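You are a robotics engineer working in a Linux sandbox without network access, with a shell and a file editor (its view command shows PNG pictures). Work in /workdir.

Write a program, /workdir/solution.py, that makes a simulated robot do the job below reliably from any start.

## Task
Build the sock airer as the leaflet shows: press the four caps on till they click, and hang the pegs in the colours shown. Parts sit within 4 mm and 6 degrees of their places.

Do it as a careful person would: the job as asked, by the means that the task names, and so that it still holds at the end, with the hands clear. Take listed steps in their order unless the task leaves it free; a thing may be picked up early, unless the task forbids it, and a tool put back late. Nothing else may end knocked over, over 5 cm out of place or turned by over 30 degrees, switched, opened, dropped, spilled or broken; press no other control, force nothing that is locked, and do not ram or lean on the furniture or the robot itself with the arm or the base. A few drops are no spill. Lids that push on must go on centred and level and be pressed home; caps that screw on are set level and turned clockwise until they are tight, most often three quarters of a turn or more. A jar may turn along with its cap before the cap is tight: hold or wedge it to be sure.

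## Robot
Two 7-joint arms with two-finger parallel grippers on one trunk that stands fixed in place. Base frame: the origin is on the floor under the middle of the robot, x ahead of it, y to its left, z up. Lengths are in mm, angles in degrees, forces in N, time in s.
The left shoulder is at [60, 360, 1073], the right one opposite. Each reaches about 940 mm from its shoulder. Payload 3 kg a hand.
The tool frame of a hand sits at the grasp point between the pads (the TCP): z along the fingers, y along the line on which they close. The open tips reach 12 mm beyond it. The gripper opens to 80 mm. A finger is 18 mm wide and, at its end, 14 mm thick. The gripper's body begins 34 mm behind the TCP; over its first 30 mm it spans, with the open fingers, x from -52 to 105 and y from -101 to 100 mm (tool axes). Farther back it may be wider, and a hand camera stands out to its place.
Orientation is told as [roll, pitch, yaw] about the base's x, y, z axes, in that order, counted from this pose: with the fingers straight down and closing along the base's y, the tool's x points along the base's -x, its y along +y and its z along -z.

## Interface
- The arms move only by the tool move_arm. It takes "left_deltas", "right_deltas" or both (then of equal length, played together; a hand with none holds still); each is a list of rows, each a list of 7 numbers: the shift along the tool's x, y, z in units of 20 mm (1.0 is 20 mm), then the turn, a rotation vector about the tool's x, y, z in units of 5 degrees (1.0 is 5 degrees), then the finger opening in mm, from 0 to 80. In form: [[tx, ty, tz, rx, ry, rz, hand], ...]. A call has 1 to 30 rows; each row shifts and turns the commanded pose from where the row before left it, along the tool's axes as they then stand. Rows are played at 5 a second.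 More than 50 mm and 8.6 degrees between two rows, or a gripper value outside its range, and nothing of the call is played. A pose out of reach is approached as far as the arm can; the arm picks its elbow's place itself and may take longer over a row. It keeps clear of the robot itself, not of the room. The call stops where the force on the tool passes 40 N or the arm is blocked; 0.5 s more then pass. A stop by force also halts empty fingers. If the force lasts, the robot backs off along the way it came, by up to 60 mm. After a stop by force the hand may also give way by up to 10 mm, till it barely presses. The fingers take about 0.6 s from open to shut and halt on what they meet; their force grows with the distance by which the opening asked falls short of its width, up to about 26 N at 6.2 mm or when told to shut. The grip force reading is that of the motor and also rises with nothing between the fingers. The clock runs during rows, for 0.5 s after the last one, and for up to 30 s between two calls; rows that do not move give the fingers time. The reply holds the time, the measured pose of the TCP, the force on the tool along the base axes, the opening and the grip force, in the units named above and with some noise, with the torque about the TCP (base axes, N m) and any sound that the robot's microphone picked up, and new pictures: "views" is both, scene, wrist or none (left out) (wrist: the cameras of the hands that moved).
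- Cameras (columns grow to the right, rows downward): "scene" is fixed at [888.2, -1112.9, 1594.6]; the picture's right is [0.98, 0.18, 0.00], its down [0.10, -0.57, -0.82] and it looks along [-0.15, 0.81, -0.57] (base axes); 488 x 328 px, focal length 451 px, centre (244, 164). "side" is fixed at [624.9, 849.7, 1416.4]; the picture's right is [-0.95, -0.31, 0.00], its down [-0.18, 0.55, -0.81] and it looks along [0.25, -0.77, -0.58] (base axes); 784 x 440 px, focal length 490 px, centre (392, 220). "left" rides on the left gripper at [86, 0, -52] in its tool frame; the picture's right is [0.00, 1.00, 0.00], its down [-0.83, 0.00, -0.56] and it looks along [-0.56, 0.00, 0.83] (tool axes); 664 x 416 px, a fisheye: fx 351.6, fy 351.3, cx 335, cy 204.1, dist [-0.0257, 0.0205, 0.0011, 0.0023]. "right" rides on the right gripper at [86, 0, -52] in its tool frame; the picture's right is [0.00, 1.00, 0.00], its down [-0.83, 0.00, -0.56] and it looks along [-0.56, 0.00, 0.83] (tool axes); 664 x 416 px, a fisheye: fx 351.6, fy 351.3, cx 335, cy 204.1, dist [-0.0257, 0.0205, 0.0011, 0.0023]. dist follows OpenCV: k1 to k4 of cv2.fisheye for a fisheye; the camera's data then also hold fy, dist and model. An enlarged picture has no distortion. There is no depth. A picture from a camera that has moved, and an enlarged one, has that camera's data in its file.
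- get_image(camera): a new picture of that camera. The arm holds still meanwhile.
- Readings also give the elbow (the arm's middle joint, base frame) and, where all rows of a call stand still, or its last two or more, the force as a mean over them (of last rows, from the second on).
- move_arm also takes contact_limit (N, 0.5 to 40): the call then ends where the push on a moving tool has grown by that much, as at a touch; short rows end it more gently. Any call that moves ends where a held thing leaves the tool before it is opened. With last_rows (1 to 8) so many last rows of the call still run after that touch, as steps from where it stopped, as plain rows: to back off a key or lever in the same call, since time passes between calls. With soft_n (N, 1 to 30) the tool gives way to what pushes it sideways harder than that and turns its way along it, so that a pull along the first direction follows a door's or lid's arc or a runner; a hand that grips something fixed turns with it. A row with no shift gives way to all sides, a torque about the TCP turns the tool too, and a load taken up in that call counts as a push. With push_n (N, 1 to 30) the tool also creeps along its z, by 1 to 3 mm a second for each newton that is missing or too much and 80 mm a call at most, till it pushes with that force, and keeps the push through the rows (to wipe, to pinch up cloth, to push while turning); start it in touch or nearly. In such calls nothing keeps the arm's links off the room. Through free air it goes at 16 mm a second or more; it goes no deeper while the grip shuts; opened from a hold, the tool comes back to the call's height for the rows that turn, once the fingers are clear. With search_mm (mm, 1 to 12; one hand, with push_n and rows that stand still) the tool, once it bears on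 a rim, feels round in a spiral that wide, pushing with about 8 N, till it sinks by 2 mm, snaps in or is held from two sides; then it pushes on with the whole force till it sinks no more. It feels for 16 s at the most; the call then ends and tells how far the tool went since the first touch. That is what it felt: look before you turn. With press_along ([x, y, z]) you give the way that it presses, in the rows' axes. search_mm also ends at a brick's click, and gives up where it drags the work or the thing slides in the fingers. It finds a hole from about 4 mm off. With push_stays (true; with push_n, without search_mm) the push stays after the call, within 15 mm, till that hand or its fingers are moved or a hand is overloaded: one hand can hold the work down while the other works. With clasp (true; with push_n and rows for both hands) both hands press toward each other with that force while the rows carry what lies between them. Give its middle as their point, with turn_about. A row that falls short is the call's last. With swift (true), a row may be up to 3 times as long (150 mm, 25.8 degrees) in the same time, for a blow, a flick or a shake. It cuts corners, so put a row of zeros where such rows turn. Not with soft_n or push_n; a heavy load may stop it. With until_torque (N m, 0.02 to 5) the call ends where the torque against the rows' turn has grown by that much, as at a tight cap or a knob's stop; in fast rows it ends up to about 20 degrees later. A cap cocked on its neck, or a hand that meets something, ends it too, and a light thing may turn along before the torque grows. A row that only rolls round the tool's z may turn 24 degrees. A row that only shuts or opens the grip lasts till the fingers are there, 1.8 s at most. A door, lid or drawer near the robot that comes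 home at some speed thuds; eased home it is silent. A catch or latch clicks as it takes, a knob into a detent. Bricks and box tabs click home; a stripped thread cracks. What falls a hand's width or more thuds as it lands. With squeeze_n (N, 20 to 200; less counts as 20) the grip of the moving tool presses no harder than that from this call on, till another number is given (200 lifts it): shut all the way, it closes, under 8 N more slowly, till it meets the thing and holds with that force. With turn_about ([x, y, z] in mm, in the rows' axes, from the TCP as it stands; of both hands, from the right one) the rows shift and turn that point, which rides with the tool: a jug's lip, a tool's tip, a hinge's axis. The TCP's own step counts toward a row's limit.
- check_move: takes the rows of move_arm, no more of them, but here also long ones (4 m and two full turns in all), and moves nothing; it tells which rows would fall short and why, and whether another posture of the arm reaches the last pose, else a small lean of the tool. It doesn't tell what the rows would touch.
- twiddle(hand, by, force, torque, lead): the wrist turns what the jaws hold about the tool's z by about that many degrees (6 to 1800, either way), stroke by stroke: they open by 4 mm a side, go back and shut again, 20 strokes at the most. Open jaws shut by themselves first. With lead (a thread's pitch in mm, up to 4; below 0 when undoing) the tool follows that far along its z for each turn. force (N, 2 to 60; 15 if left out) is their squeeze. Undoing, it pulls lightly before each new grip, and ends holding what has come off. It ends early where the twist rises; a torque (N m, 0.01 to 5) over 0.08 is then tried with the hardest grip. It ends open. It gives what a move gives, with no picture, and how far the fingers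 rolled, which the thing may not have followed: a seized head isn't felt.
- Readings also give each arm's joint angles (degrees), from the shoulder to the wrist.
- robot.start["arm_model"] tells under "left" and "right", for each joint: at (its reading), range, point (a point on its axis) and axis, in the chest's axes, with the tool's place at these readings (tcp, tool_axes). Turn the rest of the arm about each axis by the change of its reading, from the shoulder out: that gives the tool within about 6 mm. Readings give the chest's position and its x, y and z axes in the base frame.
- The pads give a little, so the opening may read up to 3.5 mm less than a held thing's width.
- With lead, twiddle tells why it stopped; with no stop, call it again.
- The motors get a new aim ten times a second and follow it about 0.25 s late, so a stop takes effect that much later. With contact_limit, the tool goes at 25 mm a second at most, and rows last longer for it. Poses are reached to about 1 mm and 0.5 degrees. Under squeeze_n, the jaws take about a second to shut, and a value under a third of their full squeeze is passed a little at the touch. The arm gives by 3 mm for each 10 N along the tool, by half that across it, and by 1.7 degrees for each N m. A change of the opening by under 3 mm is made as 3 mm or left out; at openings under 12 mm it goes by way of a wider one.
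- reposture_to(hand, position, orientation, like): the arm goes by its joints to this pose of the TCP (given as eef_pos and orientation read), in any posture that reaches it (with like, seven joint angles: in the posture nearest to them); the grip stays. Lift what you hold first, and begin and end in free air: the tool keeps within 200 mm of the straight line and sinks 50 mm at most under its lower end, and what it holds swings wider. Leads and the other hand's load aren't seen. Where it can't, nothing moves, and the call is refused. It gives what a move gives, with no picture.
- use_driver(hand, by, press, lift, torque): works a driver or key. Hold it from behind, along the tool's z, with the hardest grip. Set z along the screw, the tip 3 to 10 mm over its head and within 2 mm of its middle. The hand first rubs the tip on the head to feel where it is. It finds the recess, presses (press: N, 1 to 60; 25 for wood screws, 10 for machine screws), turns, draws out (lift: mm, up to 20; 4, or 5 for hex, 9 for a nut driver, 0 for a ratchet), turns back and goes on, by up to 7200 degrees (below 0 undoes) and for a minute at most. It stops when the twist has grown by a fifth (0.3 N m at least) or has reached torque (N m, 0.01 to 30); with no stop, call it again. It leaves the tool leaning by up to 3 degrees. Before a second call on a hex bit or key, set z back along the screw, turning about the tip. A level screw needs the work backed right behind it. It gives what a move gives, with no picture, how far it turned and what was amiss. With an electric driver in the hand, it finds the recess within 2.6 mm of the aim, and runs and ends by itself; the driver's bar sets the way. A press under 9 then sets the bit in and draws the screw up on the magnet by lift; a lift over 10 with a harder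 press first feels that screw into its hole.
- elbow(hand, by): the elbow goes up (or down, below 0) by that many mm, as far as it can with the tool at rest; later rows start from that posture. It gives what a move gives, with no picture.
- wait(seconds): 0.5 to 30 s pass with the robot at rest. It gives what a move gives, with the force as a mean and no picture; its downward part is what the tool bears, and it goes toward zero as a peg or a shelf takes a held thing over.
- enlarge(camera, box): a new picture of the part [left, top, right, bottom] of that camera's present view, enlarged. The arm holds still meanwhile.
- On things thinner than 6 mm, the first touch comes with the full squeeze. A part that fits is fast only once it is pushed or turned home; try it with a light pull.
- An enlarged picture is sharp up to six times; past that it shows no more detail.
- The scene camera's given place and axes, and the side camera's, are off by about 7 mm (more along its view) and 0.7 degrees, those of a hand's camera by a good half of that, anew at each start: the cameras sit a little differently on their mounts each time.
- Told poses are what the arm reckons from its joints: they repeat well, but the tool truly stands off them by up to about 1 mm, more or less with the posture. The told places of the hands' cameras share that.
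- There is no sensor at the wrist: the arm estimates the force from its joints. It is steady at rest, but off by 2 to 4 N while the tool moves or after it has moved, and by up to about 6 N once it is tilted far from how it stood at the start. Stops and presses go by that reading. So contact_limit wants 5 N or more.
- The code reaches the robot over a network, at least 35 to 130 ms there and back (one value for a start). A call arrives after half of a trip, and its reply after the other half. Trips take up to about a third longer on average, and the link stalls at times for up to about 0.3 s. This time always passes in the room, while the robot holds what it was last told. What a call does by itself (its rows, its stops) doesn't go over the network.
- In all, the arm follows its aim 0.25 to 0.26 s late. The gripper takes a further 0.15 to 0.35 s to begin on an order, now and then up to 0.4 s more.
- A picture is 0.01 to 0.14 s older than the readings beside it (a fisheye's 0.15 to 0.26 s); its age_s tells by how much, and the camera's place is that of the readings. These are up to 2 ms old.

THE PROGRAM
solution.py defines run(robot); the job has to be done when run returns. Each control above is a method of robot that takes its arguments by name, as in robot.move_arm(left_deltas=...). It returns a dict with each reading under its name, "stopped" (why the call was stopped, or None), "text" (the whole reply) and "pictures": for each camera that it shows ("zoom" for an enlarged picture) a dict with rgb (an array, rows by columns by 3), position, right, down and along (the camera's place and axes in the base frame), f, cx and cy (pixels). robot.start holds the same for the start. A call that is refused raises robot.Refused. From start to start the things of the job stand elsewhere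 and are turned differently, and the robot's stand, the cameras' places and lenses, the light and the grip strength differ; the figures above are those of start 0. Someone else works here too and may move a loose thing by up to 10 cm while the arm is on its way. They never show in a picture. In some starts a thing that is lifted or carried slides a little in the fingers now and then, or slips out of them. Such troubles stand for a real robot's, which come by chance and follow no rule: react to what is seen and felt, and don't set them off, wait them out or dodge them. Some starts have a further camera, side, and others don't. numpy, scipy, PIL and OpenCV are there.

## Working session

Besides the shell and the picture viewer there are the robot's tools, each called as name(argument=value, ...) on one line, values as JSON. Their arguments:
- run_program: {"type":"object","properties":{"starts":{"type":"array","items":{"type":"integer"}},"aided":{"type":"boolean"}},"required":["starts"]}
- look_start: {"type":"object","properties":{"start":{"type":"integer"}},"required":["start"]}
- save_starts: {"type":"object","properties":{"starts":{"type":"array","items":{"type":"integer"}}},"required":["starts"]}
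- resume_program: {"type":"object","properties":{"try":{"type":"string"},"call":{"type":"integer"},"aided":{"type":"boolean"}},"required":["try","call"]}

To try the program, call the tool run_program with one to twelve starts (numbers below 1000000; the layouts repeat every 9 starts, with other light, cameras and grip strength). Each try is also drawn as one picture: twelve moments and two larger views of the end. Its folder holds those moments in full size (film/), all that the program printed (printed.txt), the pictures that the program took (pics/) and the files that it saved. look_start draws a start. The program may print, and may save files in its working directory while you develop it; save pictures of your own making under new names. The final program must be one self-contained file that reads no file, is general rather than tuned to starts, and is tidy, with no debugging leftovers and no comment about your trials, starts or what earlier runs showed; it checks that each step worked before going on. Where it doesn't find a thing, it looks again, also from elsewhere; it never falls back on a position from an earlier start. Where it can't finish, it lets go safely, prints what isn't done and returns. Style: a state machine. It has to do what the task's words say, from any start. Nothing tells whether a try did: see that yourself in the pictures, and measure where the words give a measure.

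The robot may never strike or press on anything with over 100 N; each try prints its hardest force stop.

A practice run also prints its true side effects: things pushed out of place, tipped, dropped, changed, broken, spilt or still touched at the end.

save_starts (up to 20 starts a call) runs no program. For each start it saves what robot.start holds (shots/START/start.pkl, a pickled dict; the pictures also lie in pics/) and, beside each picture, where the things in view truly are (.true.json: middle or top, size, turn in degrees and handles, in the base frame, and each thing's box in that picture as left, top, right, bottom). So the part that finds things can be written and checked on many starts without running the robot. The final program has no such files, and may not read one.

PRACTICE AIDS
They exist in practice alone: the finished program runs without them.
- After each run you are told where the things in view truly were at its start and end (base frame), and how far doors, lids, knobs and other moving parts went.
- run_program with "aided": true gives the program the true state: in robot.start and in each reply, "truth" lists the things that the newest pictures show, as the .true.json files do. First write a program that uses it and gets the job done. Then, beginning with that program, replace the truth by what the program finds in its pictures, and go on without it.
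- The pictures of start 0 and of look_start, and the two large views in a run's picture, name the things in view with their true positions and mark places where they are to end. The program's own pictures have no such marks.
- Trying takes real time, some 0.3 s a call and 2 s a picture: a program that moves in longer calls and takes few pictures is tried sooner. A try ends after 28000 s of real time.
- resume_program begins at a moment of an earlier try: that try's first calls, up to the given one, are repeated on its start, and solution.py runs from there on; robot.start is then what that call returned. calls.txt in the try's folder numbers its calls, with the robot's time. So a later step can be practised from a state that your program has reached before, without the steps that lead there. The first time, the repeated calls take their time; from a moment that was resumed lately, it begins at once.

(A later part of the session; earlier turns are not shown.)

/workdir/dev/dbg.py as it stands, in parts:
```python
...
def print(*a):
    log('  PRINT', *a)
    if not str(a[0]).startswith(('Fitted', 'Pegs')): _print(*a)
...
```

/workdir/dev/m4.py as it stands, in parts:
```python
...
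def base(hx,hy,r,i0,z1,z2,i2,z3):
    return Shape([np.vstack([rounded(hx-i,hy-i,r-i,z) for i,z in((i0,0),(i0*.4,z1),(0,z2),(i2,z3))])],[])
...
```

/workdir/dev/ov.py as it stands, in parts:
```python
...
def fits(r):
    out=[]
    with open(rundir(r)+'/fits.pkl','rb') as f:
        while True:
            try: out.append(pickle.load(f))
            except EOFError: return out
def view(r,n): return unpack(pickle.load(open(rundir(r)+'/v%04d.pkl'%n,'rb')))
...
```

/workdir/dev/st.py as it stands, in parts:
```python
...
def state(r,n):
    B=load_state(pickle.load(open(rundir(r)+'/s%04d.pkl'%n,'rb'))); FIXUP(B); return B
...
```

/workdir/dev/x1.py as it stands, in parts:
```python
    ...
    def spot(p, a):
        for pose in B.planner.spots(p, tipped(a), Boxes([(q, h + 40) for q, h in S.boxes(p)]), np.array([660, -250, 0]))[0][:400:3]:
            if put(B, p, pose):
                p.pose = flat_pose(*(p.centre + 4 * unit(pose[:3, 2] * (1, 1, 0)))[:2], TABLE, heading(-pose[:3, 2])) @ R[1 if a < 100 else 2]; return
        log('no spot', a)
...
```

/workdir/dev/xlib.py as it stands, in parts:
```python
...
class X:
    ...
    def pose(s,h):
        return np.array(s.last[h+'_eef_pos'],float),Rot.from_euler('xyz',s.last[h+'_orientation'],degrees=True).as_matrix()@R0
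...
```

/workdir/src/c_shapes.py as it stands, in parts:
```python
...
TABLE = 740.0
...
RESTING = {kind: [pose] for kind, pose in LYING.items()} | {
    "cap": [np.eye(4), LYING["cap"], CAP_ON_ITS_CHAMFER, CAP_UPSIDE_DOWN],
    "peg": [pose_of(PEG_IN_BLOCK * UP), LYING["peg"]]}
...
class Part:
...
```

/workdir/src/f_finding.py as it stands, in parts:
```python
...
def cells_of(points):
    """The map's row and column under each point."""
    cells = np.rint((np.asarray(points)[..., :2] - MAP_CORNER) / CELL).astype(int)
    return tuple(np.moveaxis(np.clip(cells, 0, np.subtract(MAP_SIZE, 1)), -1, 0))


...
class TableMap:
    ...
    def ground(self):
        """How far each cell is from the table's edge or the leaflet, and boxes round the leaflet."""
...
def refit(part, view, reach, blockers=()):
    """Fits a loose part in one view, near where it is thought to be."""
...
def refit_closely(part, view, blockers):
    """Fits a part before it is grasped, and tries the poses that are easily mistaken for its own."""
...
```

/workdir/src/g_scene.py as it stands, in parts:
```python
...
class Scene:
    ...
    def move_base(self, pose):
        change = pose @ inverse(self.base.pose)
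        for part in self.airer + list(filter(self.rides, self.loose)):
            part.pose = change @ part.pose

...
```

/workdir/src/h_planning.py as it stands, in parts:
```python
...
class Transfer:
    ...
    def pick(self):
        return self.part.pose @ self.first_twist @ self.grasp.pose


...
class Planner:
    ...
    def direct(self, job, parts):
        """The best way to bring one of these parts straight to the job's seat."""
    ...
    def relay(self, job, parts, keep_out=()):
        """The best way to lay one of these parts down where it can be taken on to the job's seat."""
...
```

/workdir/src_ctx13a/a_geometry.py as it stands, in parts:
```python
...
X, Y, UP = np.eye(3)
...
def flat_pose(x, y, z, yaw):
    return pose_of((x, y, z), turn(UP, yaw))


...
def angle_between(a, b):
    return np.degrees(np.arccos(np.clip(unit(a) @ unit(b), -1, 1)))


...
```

```bash
cd /workdir/dev; cat st.py; cat t60.py; cat t59.py; cat dbg.py; cat mk.py; cat rp.py
```

```text
"""offline access to dumped states"""
exec(open('/workdir/dev/ov.py').read().split("if __name__")[0])
import time
_s=open('/workdir/dev/dbg.py').read(); exec(_s[_s.index('def load_state'):_s.index('class Halt')])
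exec(_s[_s.index('def FIXUP'):_s.index('def run(robot)')])
def state(r,n):
    B=load_state(pickle.load(open(rundir(r)+'/s%04d.pkl'%n,'rb'))); FIXUP(B); return B
def dsc(p): return '(%d,%d,%d) y%d l%d'%(*p[:3,3],heading(-p[:3,0]),np.degrees(np.arcsin(p[2,0])))
def plan(B,T):
    if not T: return None
    e=(B.scene.goal(T.job) if T.job else T.spot)@T.last_twist@T.grasp.pose
    return '%s %s %s -> %s %s m%d o%d/%d'%(T.arm.name,T.part.kind,dsc(T.pick),T.job.name if T.job else 'SPOT',dsc(e),T.mark,T.first_opening,T.last_opening)
from rp import *
np.set_printoptions(precision=2,suppress=True)
R=Run('036_501')
B=state('030_300',715); S=B.scene; P=B.planner
S.move_base(flat_pose(687,1,TABLE,0)); S.loose=[]; S.block=[]
for j in S.jobs[11:]: j.part=None; j.done=False
for j in S.jobs[:11]: j.part.pose=S.base.pose@j.seat
def show():
    for p in S.loose:
        if not p.in_block: print('  ',p.kind,p.colour,p.centre,p.pose[:3,p.shape.axis],p.askew)
def choose():
    job=S.next_job; parts=S.parts_for(job); t=time.process_time()
    print('   plan',plan(B,P.direct(job,parts) or P.relay(job,parts)),'%.0fs'%(time.process_time()-t))
for ns in ([463,465,468,470],[565,563,569,571],[486,488,491,494]):
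    print(ns,S.take_stock([R.view(n) for n in ns])); show(); choose()
cap=[p for p in S.loose if p.kind=='cap'][0]
for n in (497,499,524,554,576):
    for name,pose in (('own',cap.pose),('side',flat_pose(*cap.centre[:2],TABLE,0)@LYING['cap'])):
        f=refit_closely(replace(cap,pose=pose),R.view(n,32),[])
        print(n,name,'%.2f/%d'%(f.support,f.seen),place(f.pose,cap.shape.centre),f.pose[:3,2])
print(S.take_stock([R.view(n) for n in (432,435,437,439,442,444)][2:])); show()
from st import *
n=int(sorted(glob.glob(rundir('030_300')+'/s0*.pkl'))[-1][-8:-4])
B=state('030_300',n); S=B.scene; P=B.planner
S.move_base(SITE)
for j in S.jobs[8:]:
    part=j.part
    others=[k.part for k in S.jobs[S.jobs.index(j):] if k.part]
    for label,without in (('',others),('full',[part])):
      out=[]
      for arm in B.arms:
        h=P.seats(arm,j,*without)
        for g,m in zip(h.grasps,h.best()):
            l=np.degrees(np.arcsin(g.pose[2,0])); 
            if abs(l)>=39 and g.pose[2,2]<.1 and m>0: out.append('%s%d:%d'%(arm.name[0],round(l),m))
      print(j.name[:28].ljust(28),label.ljust(4),*out)
# ---- development logging
import pickle, time, sys, base64
np.set_printoptions(precision=1, suppress=True, linewidth=200)
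LOG = open('log.txt', 'w')
_print = print
def log(*a):
    _print(*a, file=LOG, flush=True)
def print(*a):
    log('  PRINT', *a)
    if not str(a[0]).startswith(('Fitted', 'Pegs')): _print(*a)
class Spy:
    def __init__(s, robot): s.r = robot; s.n = 0; s.t = 0; s.Refused = robot.Refused; s.start = robot.start; s.truth = []; s.state = ''; s.best = s.troubles = 0; s.told = set()
    def __getattr__(s, name):
        f = getattr(s.r, name)
        def call(**k):
            s.n += 1
            r = f(**k); s.t = r.get('time', s.t)
            if r.get('truth') and r.get('pictures'):
                s.truth = r['truth']
                with open('truth.pkl', 'ab') as out: pickle.dump((s.n, s.t, s.truth), out)
                B = getattr(s, 'B', None) if 'B' in s.__dict__ else None
                if B and B.scene.jobs and B.scene.base and s.state != 'look_round':
                    for t in s.truth:
                        P = [p for p in B.scene.airer + B.scene.loose if p.kind in t['name'].split()[-1] and (p.kind != 'peg' or p.colour in t['name'])]
                        if P:
                            p = min(P, key=lambda p: np.linalg.norm(p.centre - t['centre'])); key = tuple(np.round(np.array(t['centre']) / 8))
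                            if np.linalg.norm(p.centre - t['centre']) > (2.5 if any(a.load is p for a in B.arms) else 7) and key not in s.told:
                                s.told.add(key); log('   !! #%d' % s.n, t['name'], 'is at', t['centre'], 'model', p.centre, 'HELD' if any(a.load is p for a in B.arms) else '')
            if name == 'move_arm':
                h = 'left' if 'left_deltas' in k else 'right'
                extra = [l for l in r['text'].split('\n') if not l.startswith(('left_', 'right_', 'time', 'chest', 'left j', 'right j', 'stops so', 'truth'))]
                o = k.get('contact_limit', '')
                if o or r['stopped'] or r.get('heard') or r[h + '_grip_width'] < 1 or np.abs(np.array(k[h + '_deltas'])).max() == 0:
                    log('   #%d t=%.0f' % (s.n, s.t), h[0], o, r[h + '_eef_pos'], 'F', r[h + '_ft_force'], 'w', r[h + '_grip_width'], 'STOP' if 'as much as was asked' in str(r['stopped']) else 'STOPPED ' + r['stopped'][:150] if r['stopped'] else '', 'HEARD ' + r['heard'] if r.get('heard') else '')
            return r
        return call
_fit = fit_shape
def shape_name(shape):
    return next((k for k, v in SHAPES.items() if v is shape), 'peg_above' if shape is PEG_ABOVE_BLOCK else 'other')
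def pack(v):
    d = dict(v.__dict__); d['rgb'] = cv2.imencode('.png', v.rgb.astype(np.uint8))[1]; return d
def fit_shape(sights, colour, pose, slack, reach=5.0, frame=np.eye(3), pivot=None, blockers=()):
    f = _fit(sights, colour, pose, slack, reach, frame, pivot, blockers)
    SPY.best = max(SPY.best, f.support) if SPY.state == 'align' and frame[0, 0] != 1 else 0
    if SPY.state not in ('take_stock', 'look_round') and colour:
        v, shape = sights[0]; c = shape.centre if pivot is None else place(inverse(pose), pivot); kind = shape_name(shape)
        at = place(f.pose, shape.centre if kind != 'peg_above' else SHAPES['peg'].centre)
        T = [t for t in SPY.truth if kind[:3] in t['name'].split()[-1]]
        e = min((at - t['centre'] for t in T), key=np.linalg.norm, default=None)
        if not hasattr(v, 'number'):
            v.number = SPY.n; pickle.dump(pack(v), open('v%04d.pkl' % SPY.n, 'wb'))
        with open('fits.pkl', 'ab') as out:
            pickle.dump(dict(n=v.number, state=SPY.state, kind=kind, colour=colour, pose=pose, slack=slack, reach=reach, frame=frame, pivot=pivot, blockers=list(blockers), fit=(f.pose, f.support, f.seen)), out)
        if not (SPY.state == 'align' and frame[0, 0] != 1): log('   fit #%d %s %.2f/%d e%.1f' % (v.number, kind, f.support, f.seen, f.firm[0]), 'moved', place(f.pose, c) - place(pose, c), Rotation.from_matrix(f.pose[:3, :3] @ pose[:3, :3].T).as_rotvec(degrees=True), '' if e is None or np.linalg.norm(e) > 30 else 'err %s' % e)
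    return f
_find_load = Arm.find_load
def find_load(a, view, blockers):
    h = a.hold; n = SPY.fits = 0; t = time.process_time()
    _find_load(a, view, blockers)
    d = a.hold @ inverse(h); at = a.load.centre
    T = [t for t in SPY.truth if a.load.kind[:3] in t['name'].split()[-1]]
    e = min((at - t['centre'] for t in T), key=np.linalg.norm, default=None)
    log('   load #%d %s best %.2f' % (SPY.n, a.load.kind, SPY.best), 'slid', d[:3, 3], Rotation.from_matrix(d[:3, :3]).as_rotvec(degrees=True), '' if e is None or np.linalg.norm(e) > 30 else 'err %s' % e, 'cpu %.1f' % (time.process_time() - t))
    SPY.best = 0
Arm.find_load = find_load
def dump_state(B):
    keep = B.robot, B.views; B.robot = None; B.views = []
    for a in B.arms: a.robot = None
    def plain(o, memo):
        if id(o) in memo: return memo[id(o)]
        if isinstance(o, State): return {'__s': o.name}
        if isinstance(o, (list, tuple)): return type(o)(plain(x, memo) for x in o)
        if type(o).__name__ in ('Builder', 'Arm', 'Kinematics', 'Scene', 'Part', 'Job', 'Transfer', 'Planner', 'Grasp', 'Haul', 'Hauler', 'Catch', 'Touches'):
            d = memo[id(o)] = {'__c': type(o).__name__}
            for k, v in o.__dict__.items(): d[k] = plain(v, memo)
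            return d
        return o
    pickle.dump(plain(B, {}), open('s%04d.pkl' % SPY.n, 'wb'))
    B.robot, B.views = keep
    for a in B.arms: a.robot = B.robot
def load_state(data):
    def build(o, memo):
        if id(o) in memo: return memo[id(o)]
        if isinstance(o, (list, tuple)): return type(o)(build(x, memo) for x in o)
        if isinstance(o, dict) and '__s' in o: return State[o['__s']]
        if isinstance(o, dict) and '__c' in o:
            x = memo[id(o)] = object.__new__(globals()[o['__c']])
            for k, v in o.items():
                if k != '__c': x.__dict__[k] = build(v, memo)
            return x
        return o
    return build(data, {})
class Halt(BaseException): pass
def traced(name):
    f = getattr(Builder, name)
    def g(B):
        SPY.state = name; SPY.B = B; t = time.process_time()
        if name in ('choose', 'recover', 'align', 'reach', 'retrieve'): dump_state(B)
        if name == 'choose' and sum(j.done for j in B.scene.jobs) >= STOP_AFTER: raise Halt
        if name == 'take_stock': pickle.dump([pack(v) for v in B.views], open('round%04d.pkl' % SPY.n, 'wb')); dump_state(B)
        log('%s #%d t=%.0f' % (name.upper(), SPY.n, SPY.t))
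        try: r = f(B)
        except Trouble as e:
            log('  TROUBLE', e)
            SPY.troubles += 1
            if SPY.troubles >= STOP_SETBACKS: print('halt', name, e); raise Halt
            _print('#%d' % SPY.n, end=' ')
            raise
        if name == 'take_stock': log('  STOCK', dict(Counter(p.kind for p in B.scene.loose)), 'base', B.scene.base.pose[:2, 3], round(heading(B.scene.base.pose[:3, 0])), 'cpu %.0f' % (time.process_time() - t))
        if r.name == 'MOVE_BASE': log('  HAUL', B.haul.arm.name, B.scene.base.pose[:2, 3], round(heading(B.scene.base.pose[:3, 0])), '->', B.haul.site[:2, 3], round(heading(B.haul.site[:3, 0])), 'cpu %.0f' % (time.process_time() - t))
        if r.name in ('FISH', 'NUDGE'): C = B.catch; log('  WAY', C.arm.name, len(C.way_out), C.way_out[1][:3, 3], 'stroke', C.touch.strokes[0], 'out', C.way_out[-1][:3, 3], 'cost %.1f' % C.touch.costs[0], 'outcome', place(C.touch.outcomes[0], C.part.shape.centre), np.round(100 * C.touch.outcomes[0][:3, C.part.shape.axis]), 'cpu %.0f' % (time.process_time() - t))
        if name in ('choose', 'retrieve', 'bring_home', 'make_room') and B.transfer and r.name in ('REACH', 'SIGHT_SEAT', 'FISH'):
            T = B.transfer; e = (B.scene.goal(T.job) if T.job else T.spot) @ T.last_twist @ T.grasp.pose
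            d = lambda p: '(%d,%d) y%d l%d' % (*p[:2, 3], heading(-p[:3, 0]), np.degrees(np.arcsin(p[2, 0])))
            log('  PLAN %s %s %s -> %s %s m%d o%d/%d cpu %.0fs' % (T.arm.name, T.part.kind, d(T.pick), T.job.name if T.job else 'SPOT', d(e), T.mark, T.first_opening, T.last_opening, time.process_time() - t))
        return r
    setattr(Builder, name, g)
for _s in State:
    if _s is not State.DONE: traced(_s.name.lower())
STOP_AFTER, STOP_SETBACKS, RESUME = 99, 99, None
def FIXUP(B):
    B.scene.__dict__.setdefault("clue", None); B.transfer = None; B.detours = 0
    for a in B.arms: a.__dict__.setdefault('span', 0); a.__dict__.setdefault('popped', False)
    B.planner.__dict__.setdefault('failed_picks', [])
    B.hauler = Hauler(B.scene, B.arms); B.__dict__.setdefault('stray', None); B.catch = None
    for j in B.scene.jobs: j.__dict__.setdefault('clicked', j.done); j.__dict__.setdefault('doubted', False)
    B.scene.block = [(p, h - (7, 7, 0) if h[:2].min() > 50 else h) for p, h in B.scene.block]

def run(robot):
    global SPY
    SPY = Spy(robot)
    try:
        if RESUME:
            B = load_state(pickle.loads(base64.b64decode(RESUME[1]))); B.robot = SPY; SPY.n = RESUME[0]
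            for a in B.arms: a.robot = SPY
            B.setbacks = 0
            FIXUP(B)
            B.run(State[RESUME[2]])
        else:
            Builder(SPY).run()
    except Halt:
        print('halted at', SPY.n)
    except Exception:
        import traceback; log(traceback.format_exc()); _print('CRASH', traceback.format_exc()[-250:])
    import resource
    log('END t=%.0f calls %d cpu %.0f rss %d' % (SPY.t, SPY.n, time.process_time(), resource.getrusage(resource.RUSAGE_SELF).ru_maxrss / 1024))

_swivel = Arm.swivel
def swivel(a, postures):
    q, p, t = a.joints, a.pose, SPY.t
    _swivel(a, postures)
    log('  SWIVEL', a.name, len(postures), p[:3, 3], q.round(), '->', a.joints.round(), 'off %.0f' % np.abs(a.joints - postures[-1]).max(), 'moved %.1f %.1f' % apart(p, a.pose), 'dt %.1f' % (SPY.t - t))
Arm.swivel = swivel
# ---- drop injection
DROPS = None     # kind -> chance per carry
SKIP = ()        # kinds that are left where they fall
import zlib
_travel = Builder.travel
def travel(B, arm, target, opening=None, onward=()):
    if DROPS and arm.load and SPY.state in ('align', 'lay_down') and apart(arm.pose, target)[0] > 60:
        if 'rng' not in SPY.__dict__: SPY.rng = np.random.default_rng(zlib.crc32(np.array(SPY.start['left_eef_pos']).tobytes()) + SEED); SPY.dropped = Counter()
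        job = B.transfer.job
        if job and not SPY.dropped[job.name] and SPY.rng.random() < DROPS.get(arm.load.kind, 0):
            SPY.dropped[job.name] += 1
            for o in B.arms:
                if o is not arm: B.park(o)
            poses = [arm.pose] + paced([arm.pose] + B.planner.route(arm, target), ROW_SHIFT)
            k = int(len(poses) * SPY.rng.uniform(*DROP_SPAN)); rows = []
            for i, (a, b) in enumerate(zip(poses, poses[1:])):
                c = inverse(a) @ b
                rows.append([*c[:3, 3] / 20, *Rotation.from_matrix(c[:3, :3]).as_rotvec(degrees=True) / 5, 0 if i < k - 1 else arm.span + 14])
            rows = (rows + [[0] * 6 + [arm.span + 14]] * 3)[:k + 3]
            log('  DROP', job.name, 'row', k, 'of', len(poses), poses[min(k, len(poses) - 1)][:3, 3]); _print('drop', job.name, end='; ')
            load = arm.load; arm.load = None; arm.play(rows); arm.grip(0); arm.load = load; SPY.lost = job
            SPY.troubles -= 1
            arm.check_load()
    return _travel(B, arm, target, opening, onward)
Builder.travel = travel
SEED, DROP_SPAN = 0, (0.1, 1.0)
_take_stock = Builder.take_stock
def take_stock(B):
    r = _take_stock(B)
    for p in B.scene.loose:
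        if p.askew or p.kind in ('cap', 'peg') and not p.upright: log('  FALLEN', p.kind, p.colour, p.centre, 'axis', np.round(100 * p.pose[:3, p.shape.axis]), 'askew' * p.askew)
    job = SPY.__dict__.get('lost')
    if job and job.kind in SKIP:
        if B.searches < 2 and r is not State.CHOOSE or B.searches == 0 and len(B.views) == 4:
            B.searches = 1
            if len(B.views) == 4: return State.LOOK_CLOSER
        B.scene.jobs.remove(job); SPY.lost = None; B.stale, B.searches, B.setbacks = False, 0, 0
        B.scene.loose = [p for p in B.scene.loose if p.upright and not p.askew]
        return State.CHOOSE
    return r
Builder.take_stock = take_stock
"""mk.py STOP_AFTER STOP_SETBACKS [run call STATE]"""
import sys,ld,base64,glob
s=ld.source()+'\n\n'+open('/workdir/dev/dbg.py').read()
s+='\nSTOP_AFTER, STOP_SETBACKS = %s, %s\n'%tuple(sys.argv[1:3])
if len(sys.argv)>3:
    f=glob.glob('/workdir/runs/%s/s%04d.pkl'%(sys.argv[3].replace('_','_start'),int(sys.argv[4])))[0]
    s+='RESUME = (%s, %r, %r)\n'%(sys.argv[4],base64.b64encode(open(f,'rb').read()),sys.argv[5])
import os
s+=os.environ.get('X','')+'\n'
open('/workdir/solution.py','w').write(s)
"""views rebuilt from the pictures of a clean run"""
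from st import *
import json
class Run:
    def __init__(s,run):
        s.dir='/workdir/runs/%s/pics/'%run.replace('_','_start'); s.err={}; s.tone={}
        s.mount={}
        for name in ('right','left'):
            names=sorted(glob.glob(s.dir+'*_%s.json'%name)); ns=[int(f.split('/')[-1][:3]) for f in names]
            s.mount[name]=pose_of((86,0,-52),np.array([[0,1,0],[-.829,0,-.559],[-.559,0,.829]]).T)
            s.mount[name][:3,:3]=Rotation.from_matrix(s.mount[name][:3,:3]).as_matrix()
            M=s.mount[name]
            sights=[(View(s.pic(n)[0],M,np.zeros(3)),finger_shape(o)) for n,o in zip(ns[1:3],(30,80))]
            frame,eye=M[:3,:3],M[:3,3]
            fits=[fit_shape(sights,None,pose_of(frame@g),(2.5,2.5,4,.25,.25,.25),3,frame,eye) for g in grid((0,-3,3),(0,-3,3),(0,-5,5))]
            b=max(fits,key=lambda f:f.support); s.err[name]=inverse(b.pose); print(name,'calib %.2f'%b.support,b.pose[:3,3].round(1))
            s.tone[name]=np.zeros(3); s.tone[name]=commonest_tone(s.view(ns[3]))
    def pic(s,n):
        f=[f for f in glob.glob(s.dir+'%03d_*.png'%n) if 'left' in f[-9:] or 'right' in f[-10:]][0]
        p=json.load(open(f[:-4]+'.json')); p['rgb']=cv2.imread(f)[...,::-1]
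        return p,f[:-4].split('_')[-1]
    def tool(s,n):
        p,name=s.pic(n); return picture_pose(p)@inverse(s.mount[name])
    def view(s,n,opening=80):
        p,name=s.pic(n); tool=s.tool(n)
        return View(p,tool@s.err[name]@s.mount[name],s.tone[name],placed_boxes(tool,hand_boxes(opening)))
```

```bash
cd /workdir/dev; export OMP_NUM_THREADS=1; cat > t61.py <<'EOF'
"""recorded REACH fits of caps: does refit_closely switch the pose?"""
from st import *
import collections
np.set_printoptions(precision=1,suppress=True)
cnt=collections.Counter()
for r in sys.argv[1:]:
    F=[f for f in fits(r) if f['state']=='reach' and f['kind']=='cap']
    seen=set()
    for f in F:
        if f['n'] in seen: continue
        seen.add(f['n'])
        p=Part('cap','teal',f['pose']); v=view(r,f['n'])
        a=refit(p,v,7,f['blockers']); b=refit_closely(p,v,f['blockers'])
        tilt=lambda P: int(round(angle_between(P[:3,2],UP)))
        cnt[tilt(p.pose),tilt(b.pose)]+=1
        if tilt(b.pose)!=0 or tilt(p.pose)!=0: print(r,f['n'],tilt(p.pose),'%.2f/%d'%(a.support,a.seen),'->',tilt(b.pose),'%.2f/%d'%(b.support,b.seen),flush=True)
print(cnt)
EOF
sed -n 1,30p ov.py | cut -c1-220; time python3 t61.py 033_400 033_401 033_402 033_403 033_404 033_405 033_406 033_407 033_408 033_409 033_410 033_411 030_300 030_301 030_302 030_303 030_304 030_305 030_306 030_307 030_308 030_309 030_310 030_311 2>&1 | tail -40
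```

```text
"""ov.py run cols width n... : overlays of the fits in these pictures"""
exec(open('/workdir/dev/vt.py').read())
import glob
def unpack(d):
    v=object.__new__(View); v.__dict__.update(d); v.rgb=cv2.imdecode(d['rgb'],1).astype(np.float32); return v
def rundir(r): return sorted(glob.glob('/workdir/runs/%s*'%r.replace('_','_start')))[0]
def fits(r):
    out=[]
    with open(rundir(r)+'/fits.pkl','rb') as f:
        while True:
            try: out.append(pickle.load(f))
            except EOFError: return out
def view(r,n): return unpack(pickle.load(open(rundir(r)+'/v%04d.pkl'%n,'rb')))
def truths(r):
    out={}
    with open(rundir(r)+'/truth.pkl','rb') as f:
        while True:
            try: n,t,T=pickle.load(f); out[n]=T
            except EOFError: return out
def shape_of(f): return SHAPES.get(f['kind'],PEG_ABOVE_BLOCK)
def again(r,f,v=None): return fit_shape([(v or view(r,f['n']),shape_of(f))],f['colour'],f['pose'],f['slack'],f['reach'],f['frame'],f['pivot'],f['blockers'])
def overlay(r,n,k=2):
    v=view(r,n); im=None; best={}
    for f in fits(r):
        if f['n']==n and f['fit'][1]>=best.get(f['kind'],{'fit':(0,-1)})['fit'][1]: best[f['kind']]=f
    for f in best.values(): im=draw(v,shape_of(f),f['fit'][0],im,f['blockers'],k=k)
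    im=im[::-1,::-1].copy(); cv2.putText(im,'%d %s '%(n,f['state'])+' '.join('%s %.2f'%(a,f['fit'][1]) for a,f in best.items()),(10,40),0,1.3,(0,255,0),2)
    return im
if __name__=='__main__':
    sheet([overlay(sys.argv[1],int(n)) for n in sys.argv[4:]],int(sys.argv[2]),int(sys.argv[3]))
033_400 414 0 0.55/49 -> 90 0.89/53
033_400 440 90 0.96/46 -> 90 0.96/46
033_400 523 0 0.67/51 -> 90 0.79/81
033_400 525 90 0.73/82 -> 90 0.73/82
033_400 560 0 0.59/51 -> 90 0.79/81
033_400 562 90 0.83/82 -> 90 0.83/82
033_400 597 0 0.57/51 -> 90 0.84/81
033_400 599 90 0.79/82 -> 90 0.79/82
033_407 401 0 0.33/48 -> 90 1.00/49
033_407 405 90 0.89/46 -> 90 0.89/46
033_408 544 0 0.45/51 -> 90 0.98/51
033_408 609 90 0.76/49 -> 90 0.76/49
033_408 632 0 0.38/50 -> 90 1.00/52
033_408 634 90 0.93/45 -> 90 0.93/45
030_300 407 0 0.26/46 -> 90 0.98/46
030_300 409 90 0.98/46 -> 90 0.98/46
030_300 437 0 0.28/46 -> 90 1.00/46
030_300 439 90 1.00/46 -> 90 1.00/46
Counter({(0, 0): 102, (0, 90): 9, (90, 90): 9})
real	1m52.970s
user	1m50.641s
sys	0m0.147s
```

```bash
cd /workdir/dev; export OMP_NUM_THREADS=1; cat > t62.py <<'EOF'
"""plans for caps/pegs in all resting poses; follows relays until a direct transfer"""
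from st import *
np.set_printoptions(precision=1,suppress=True)
B=state('030_300',715); S=B.scene; P=B.planner
S.move_base(flat_pose(687,1,TABLE,0)); S.block=[]
for j in S.jobs[8:]: j.part=None; j.done=False
for j in S.jobs[:8]: j.part.pose=S.base.pose@j.seat
rng=np.random.default_rng(int(sys.argv[1]))
names=['up','side','chamfer','upside']
for t in range(int(sys.argv[2])):
    k=1+t%3; job=S.jobs[8+rng.integers(4)]
    while True:
        x,y=rng.uniform(620,880),rng.uniform(-480,480)
        p=Part('cap','teal',flat_pose(x,y,TABLE,rng.uniform(0,360))@RESTING['cap'][k])
        if abs(y)>215 and S.ground[cells_of(p.centre)]>15: break
    S.loose=[p]; out=[]; t0=time.process_time()
    for step in range(4):
        T=P.direct(job,[p]) or P.relay(job,[p])
        if not T: out.append('NONE'); break
        if T.job: out.append('direct %s l%d m%d'%(T.arm.name[0],np.degrees(np.arcsin(T.pick[2,0])),T.mark)); break
        out.append('%s lay tilt %d'%(T.arm.name[0],angle_between(T.spot[:3,2],UP)))
        p.pose=T.spot
    print(names[k].ljust(8),'(%d,%d)'%(x,y),job.name,out,'%.0fs'%(time.process_time()-t0),flush=True)
EOF
timeout 550 python3 t62.py 0 30
```

```text
side     (690,-440) near right cap ['direct r l-19 m51'] 1s
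chamfer  (831,396) near left cap ['l lay tilt 89', 'direct l l-30 m53'] 3s
upside   (761,417) near right cap ['l lay tilt 138', 'l lay tilt 89', 'direct l l-30 m52'] 9s
side     (620,343) near left cap ['direct l l-19 m51'] 1s
chamfer  (665,348) near right cap ['l lay tilt 89', 'direct l l-30 m52'] 5s
upside   (746,373) near left cap ['l lay tilt 138', 'l lay tilt 89', 'direct l l-29 m52'] 7s
side     (836,275) near left cap ['direct l l0 m28'] 1s
chamfer  (847,-423) far right cap ['r lay tilt 138', 'r lay tilt 89', 'direct r l-30 m53'] 4s
upside   (737,284) near left cap ['l lay tilt 138', 'l lay tilt 89', 'direct l l-30 m52'] 6s
side     (794,-288) far left cap ['r lay tilt 89', 'direct r l-30 m53'] 3s
chamfer  (734,436) far left cap ['l lay tilt 89', 'direct l l-30 m53'] 3s
upside   (727,225) far right cap ['l lay tilt 138', 'l lay tilt 89', 'direct l l-30 m52'] 5s
side     (649,219) near right cap ['l lay tilt 89', 'direct l l-30 m53'] 4s
chamfer  (871,-465) near right cap ['r lay tilt 89', 'direct r l-30 m53'] 4s
upside   (868,-337) far left cap ['r lay tilt 138', 'r lay tilt 89', 'direct r l-30 m53'] 4s
side     (851,309) near right cap ['l lay tilt 89', 'direct l l-30 m52'] 4s
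chamfer  (828,406) far right cap ['l lay tilt 89', 'direct l l-30 m52'] 3s
upside   (630,222) far left cap ['l lay tilt 138', 'l lay tilt 89', 'direct l l-30 m53'] 8s
side     (806,-464) near left cap ['direct r l-30 m50'] 1s
chamfer  (753,411) far left cap ['l lay tilt 89', 'direct l l-30 m53'] 4s
upside   (682,372) far right cap ['l lay tilt 138', 'l lay tilt 89', 'direct l l-29 m52'] 7s
side     (764,297) near right cap ['direct l l0 m43'] 1s
chamfer  (727,305) far right cap ['l lay tilt 89', 'direct l l-30 m51'] 3s
upside   (774,334) far right cap ['l lay tilt 138', 'l lay tilt 89', 'direct l l-29 m52'] 7s
side     (856,-438) near right cap ['direct r l-30 m53'] 1s
chamfer  (727,316) far right cap ['l lay tilt 89', 'direct l l-30 m51'] 3s
upside   (802,426) far left cap ['l lay tilt 138', 'l lay tilt 89', 'direct l l-30 m53'] 5s
side     (844,-422) far right cap ['r lay tilt 89', 'direct r l-30 m53'] 2s
chamfer  (747,457) far right cap ['l lay tilt 89', 'direct l l-30 m52'] 2s
upside   (700,-220) far right cap ['r lay tilt 138', 'r lay tilt 89', 'direct r l-30 m53'] 3s
```

```bash
cd /workdir; cp -r src src_ctx14a; cd dev; X="DROPS={'cap':.25,'peg':.1,'leg':.1,'rail':.17,'bar':.17}; SKIP=(); DROP_SPAN=(0,.85); SEED=1" python3 mk.py 99 16; tail -3 ../solution.py
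```

```text
STOP_AFTER, STOP_SETBACKS = 99, 16
DROPS={'cap':.25,'peg':.1,'leg':.1,'rail':.17,'bar':.17}; SKIP=(); DROP_SPAN=(0,.85); SEED=1
```

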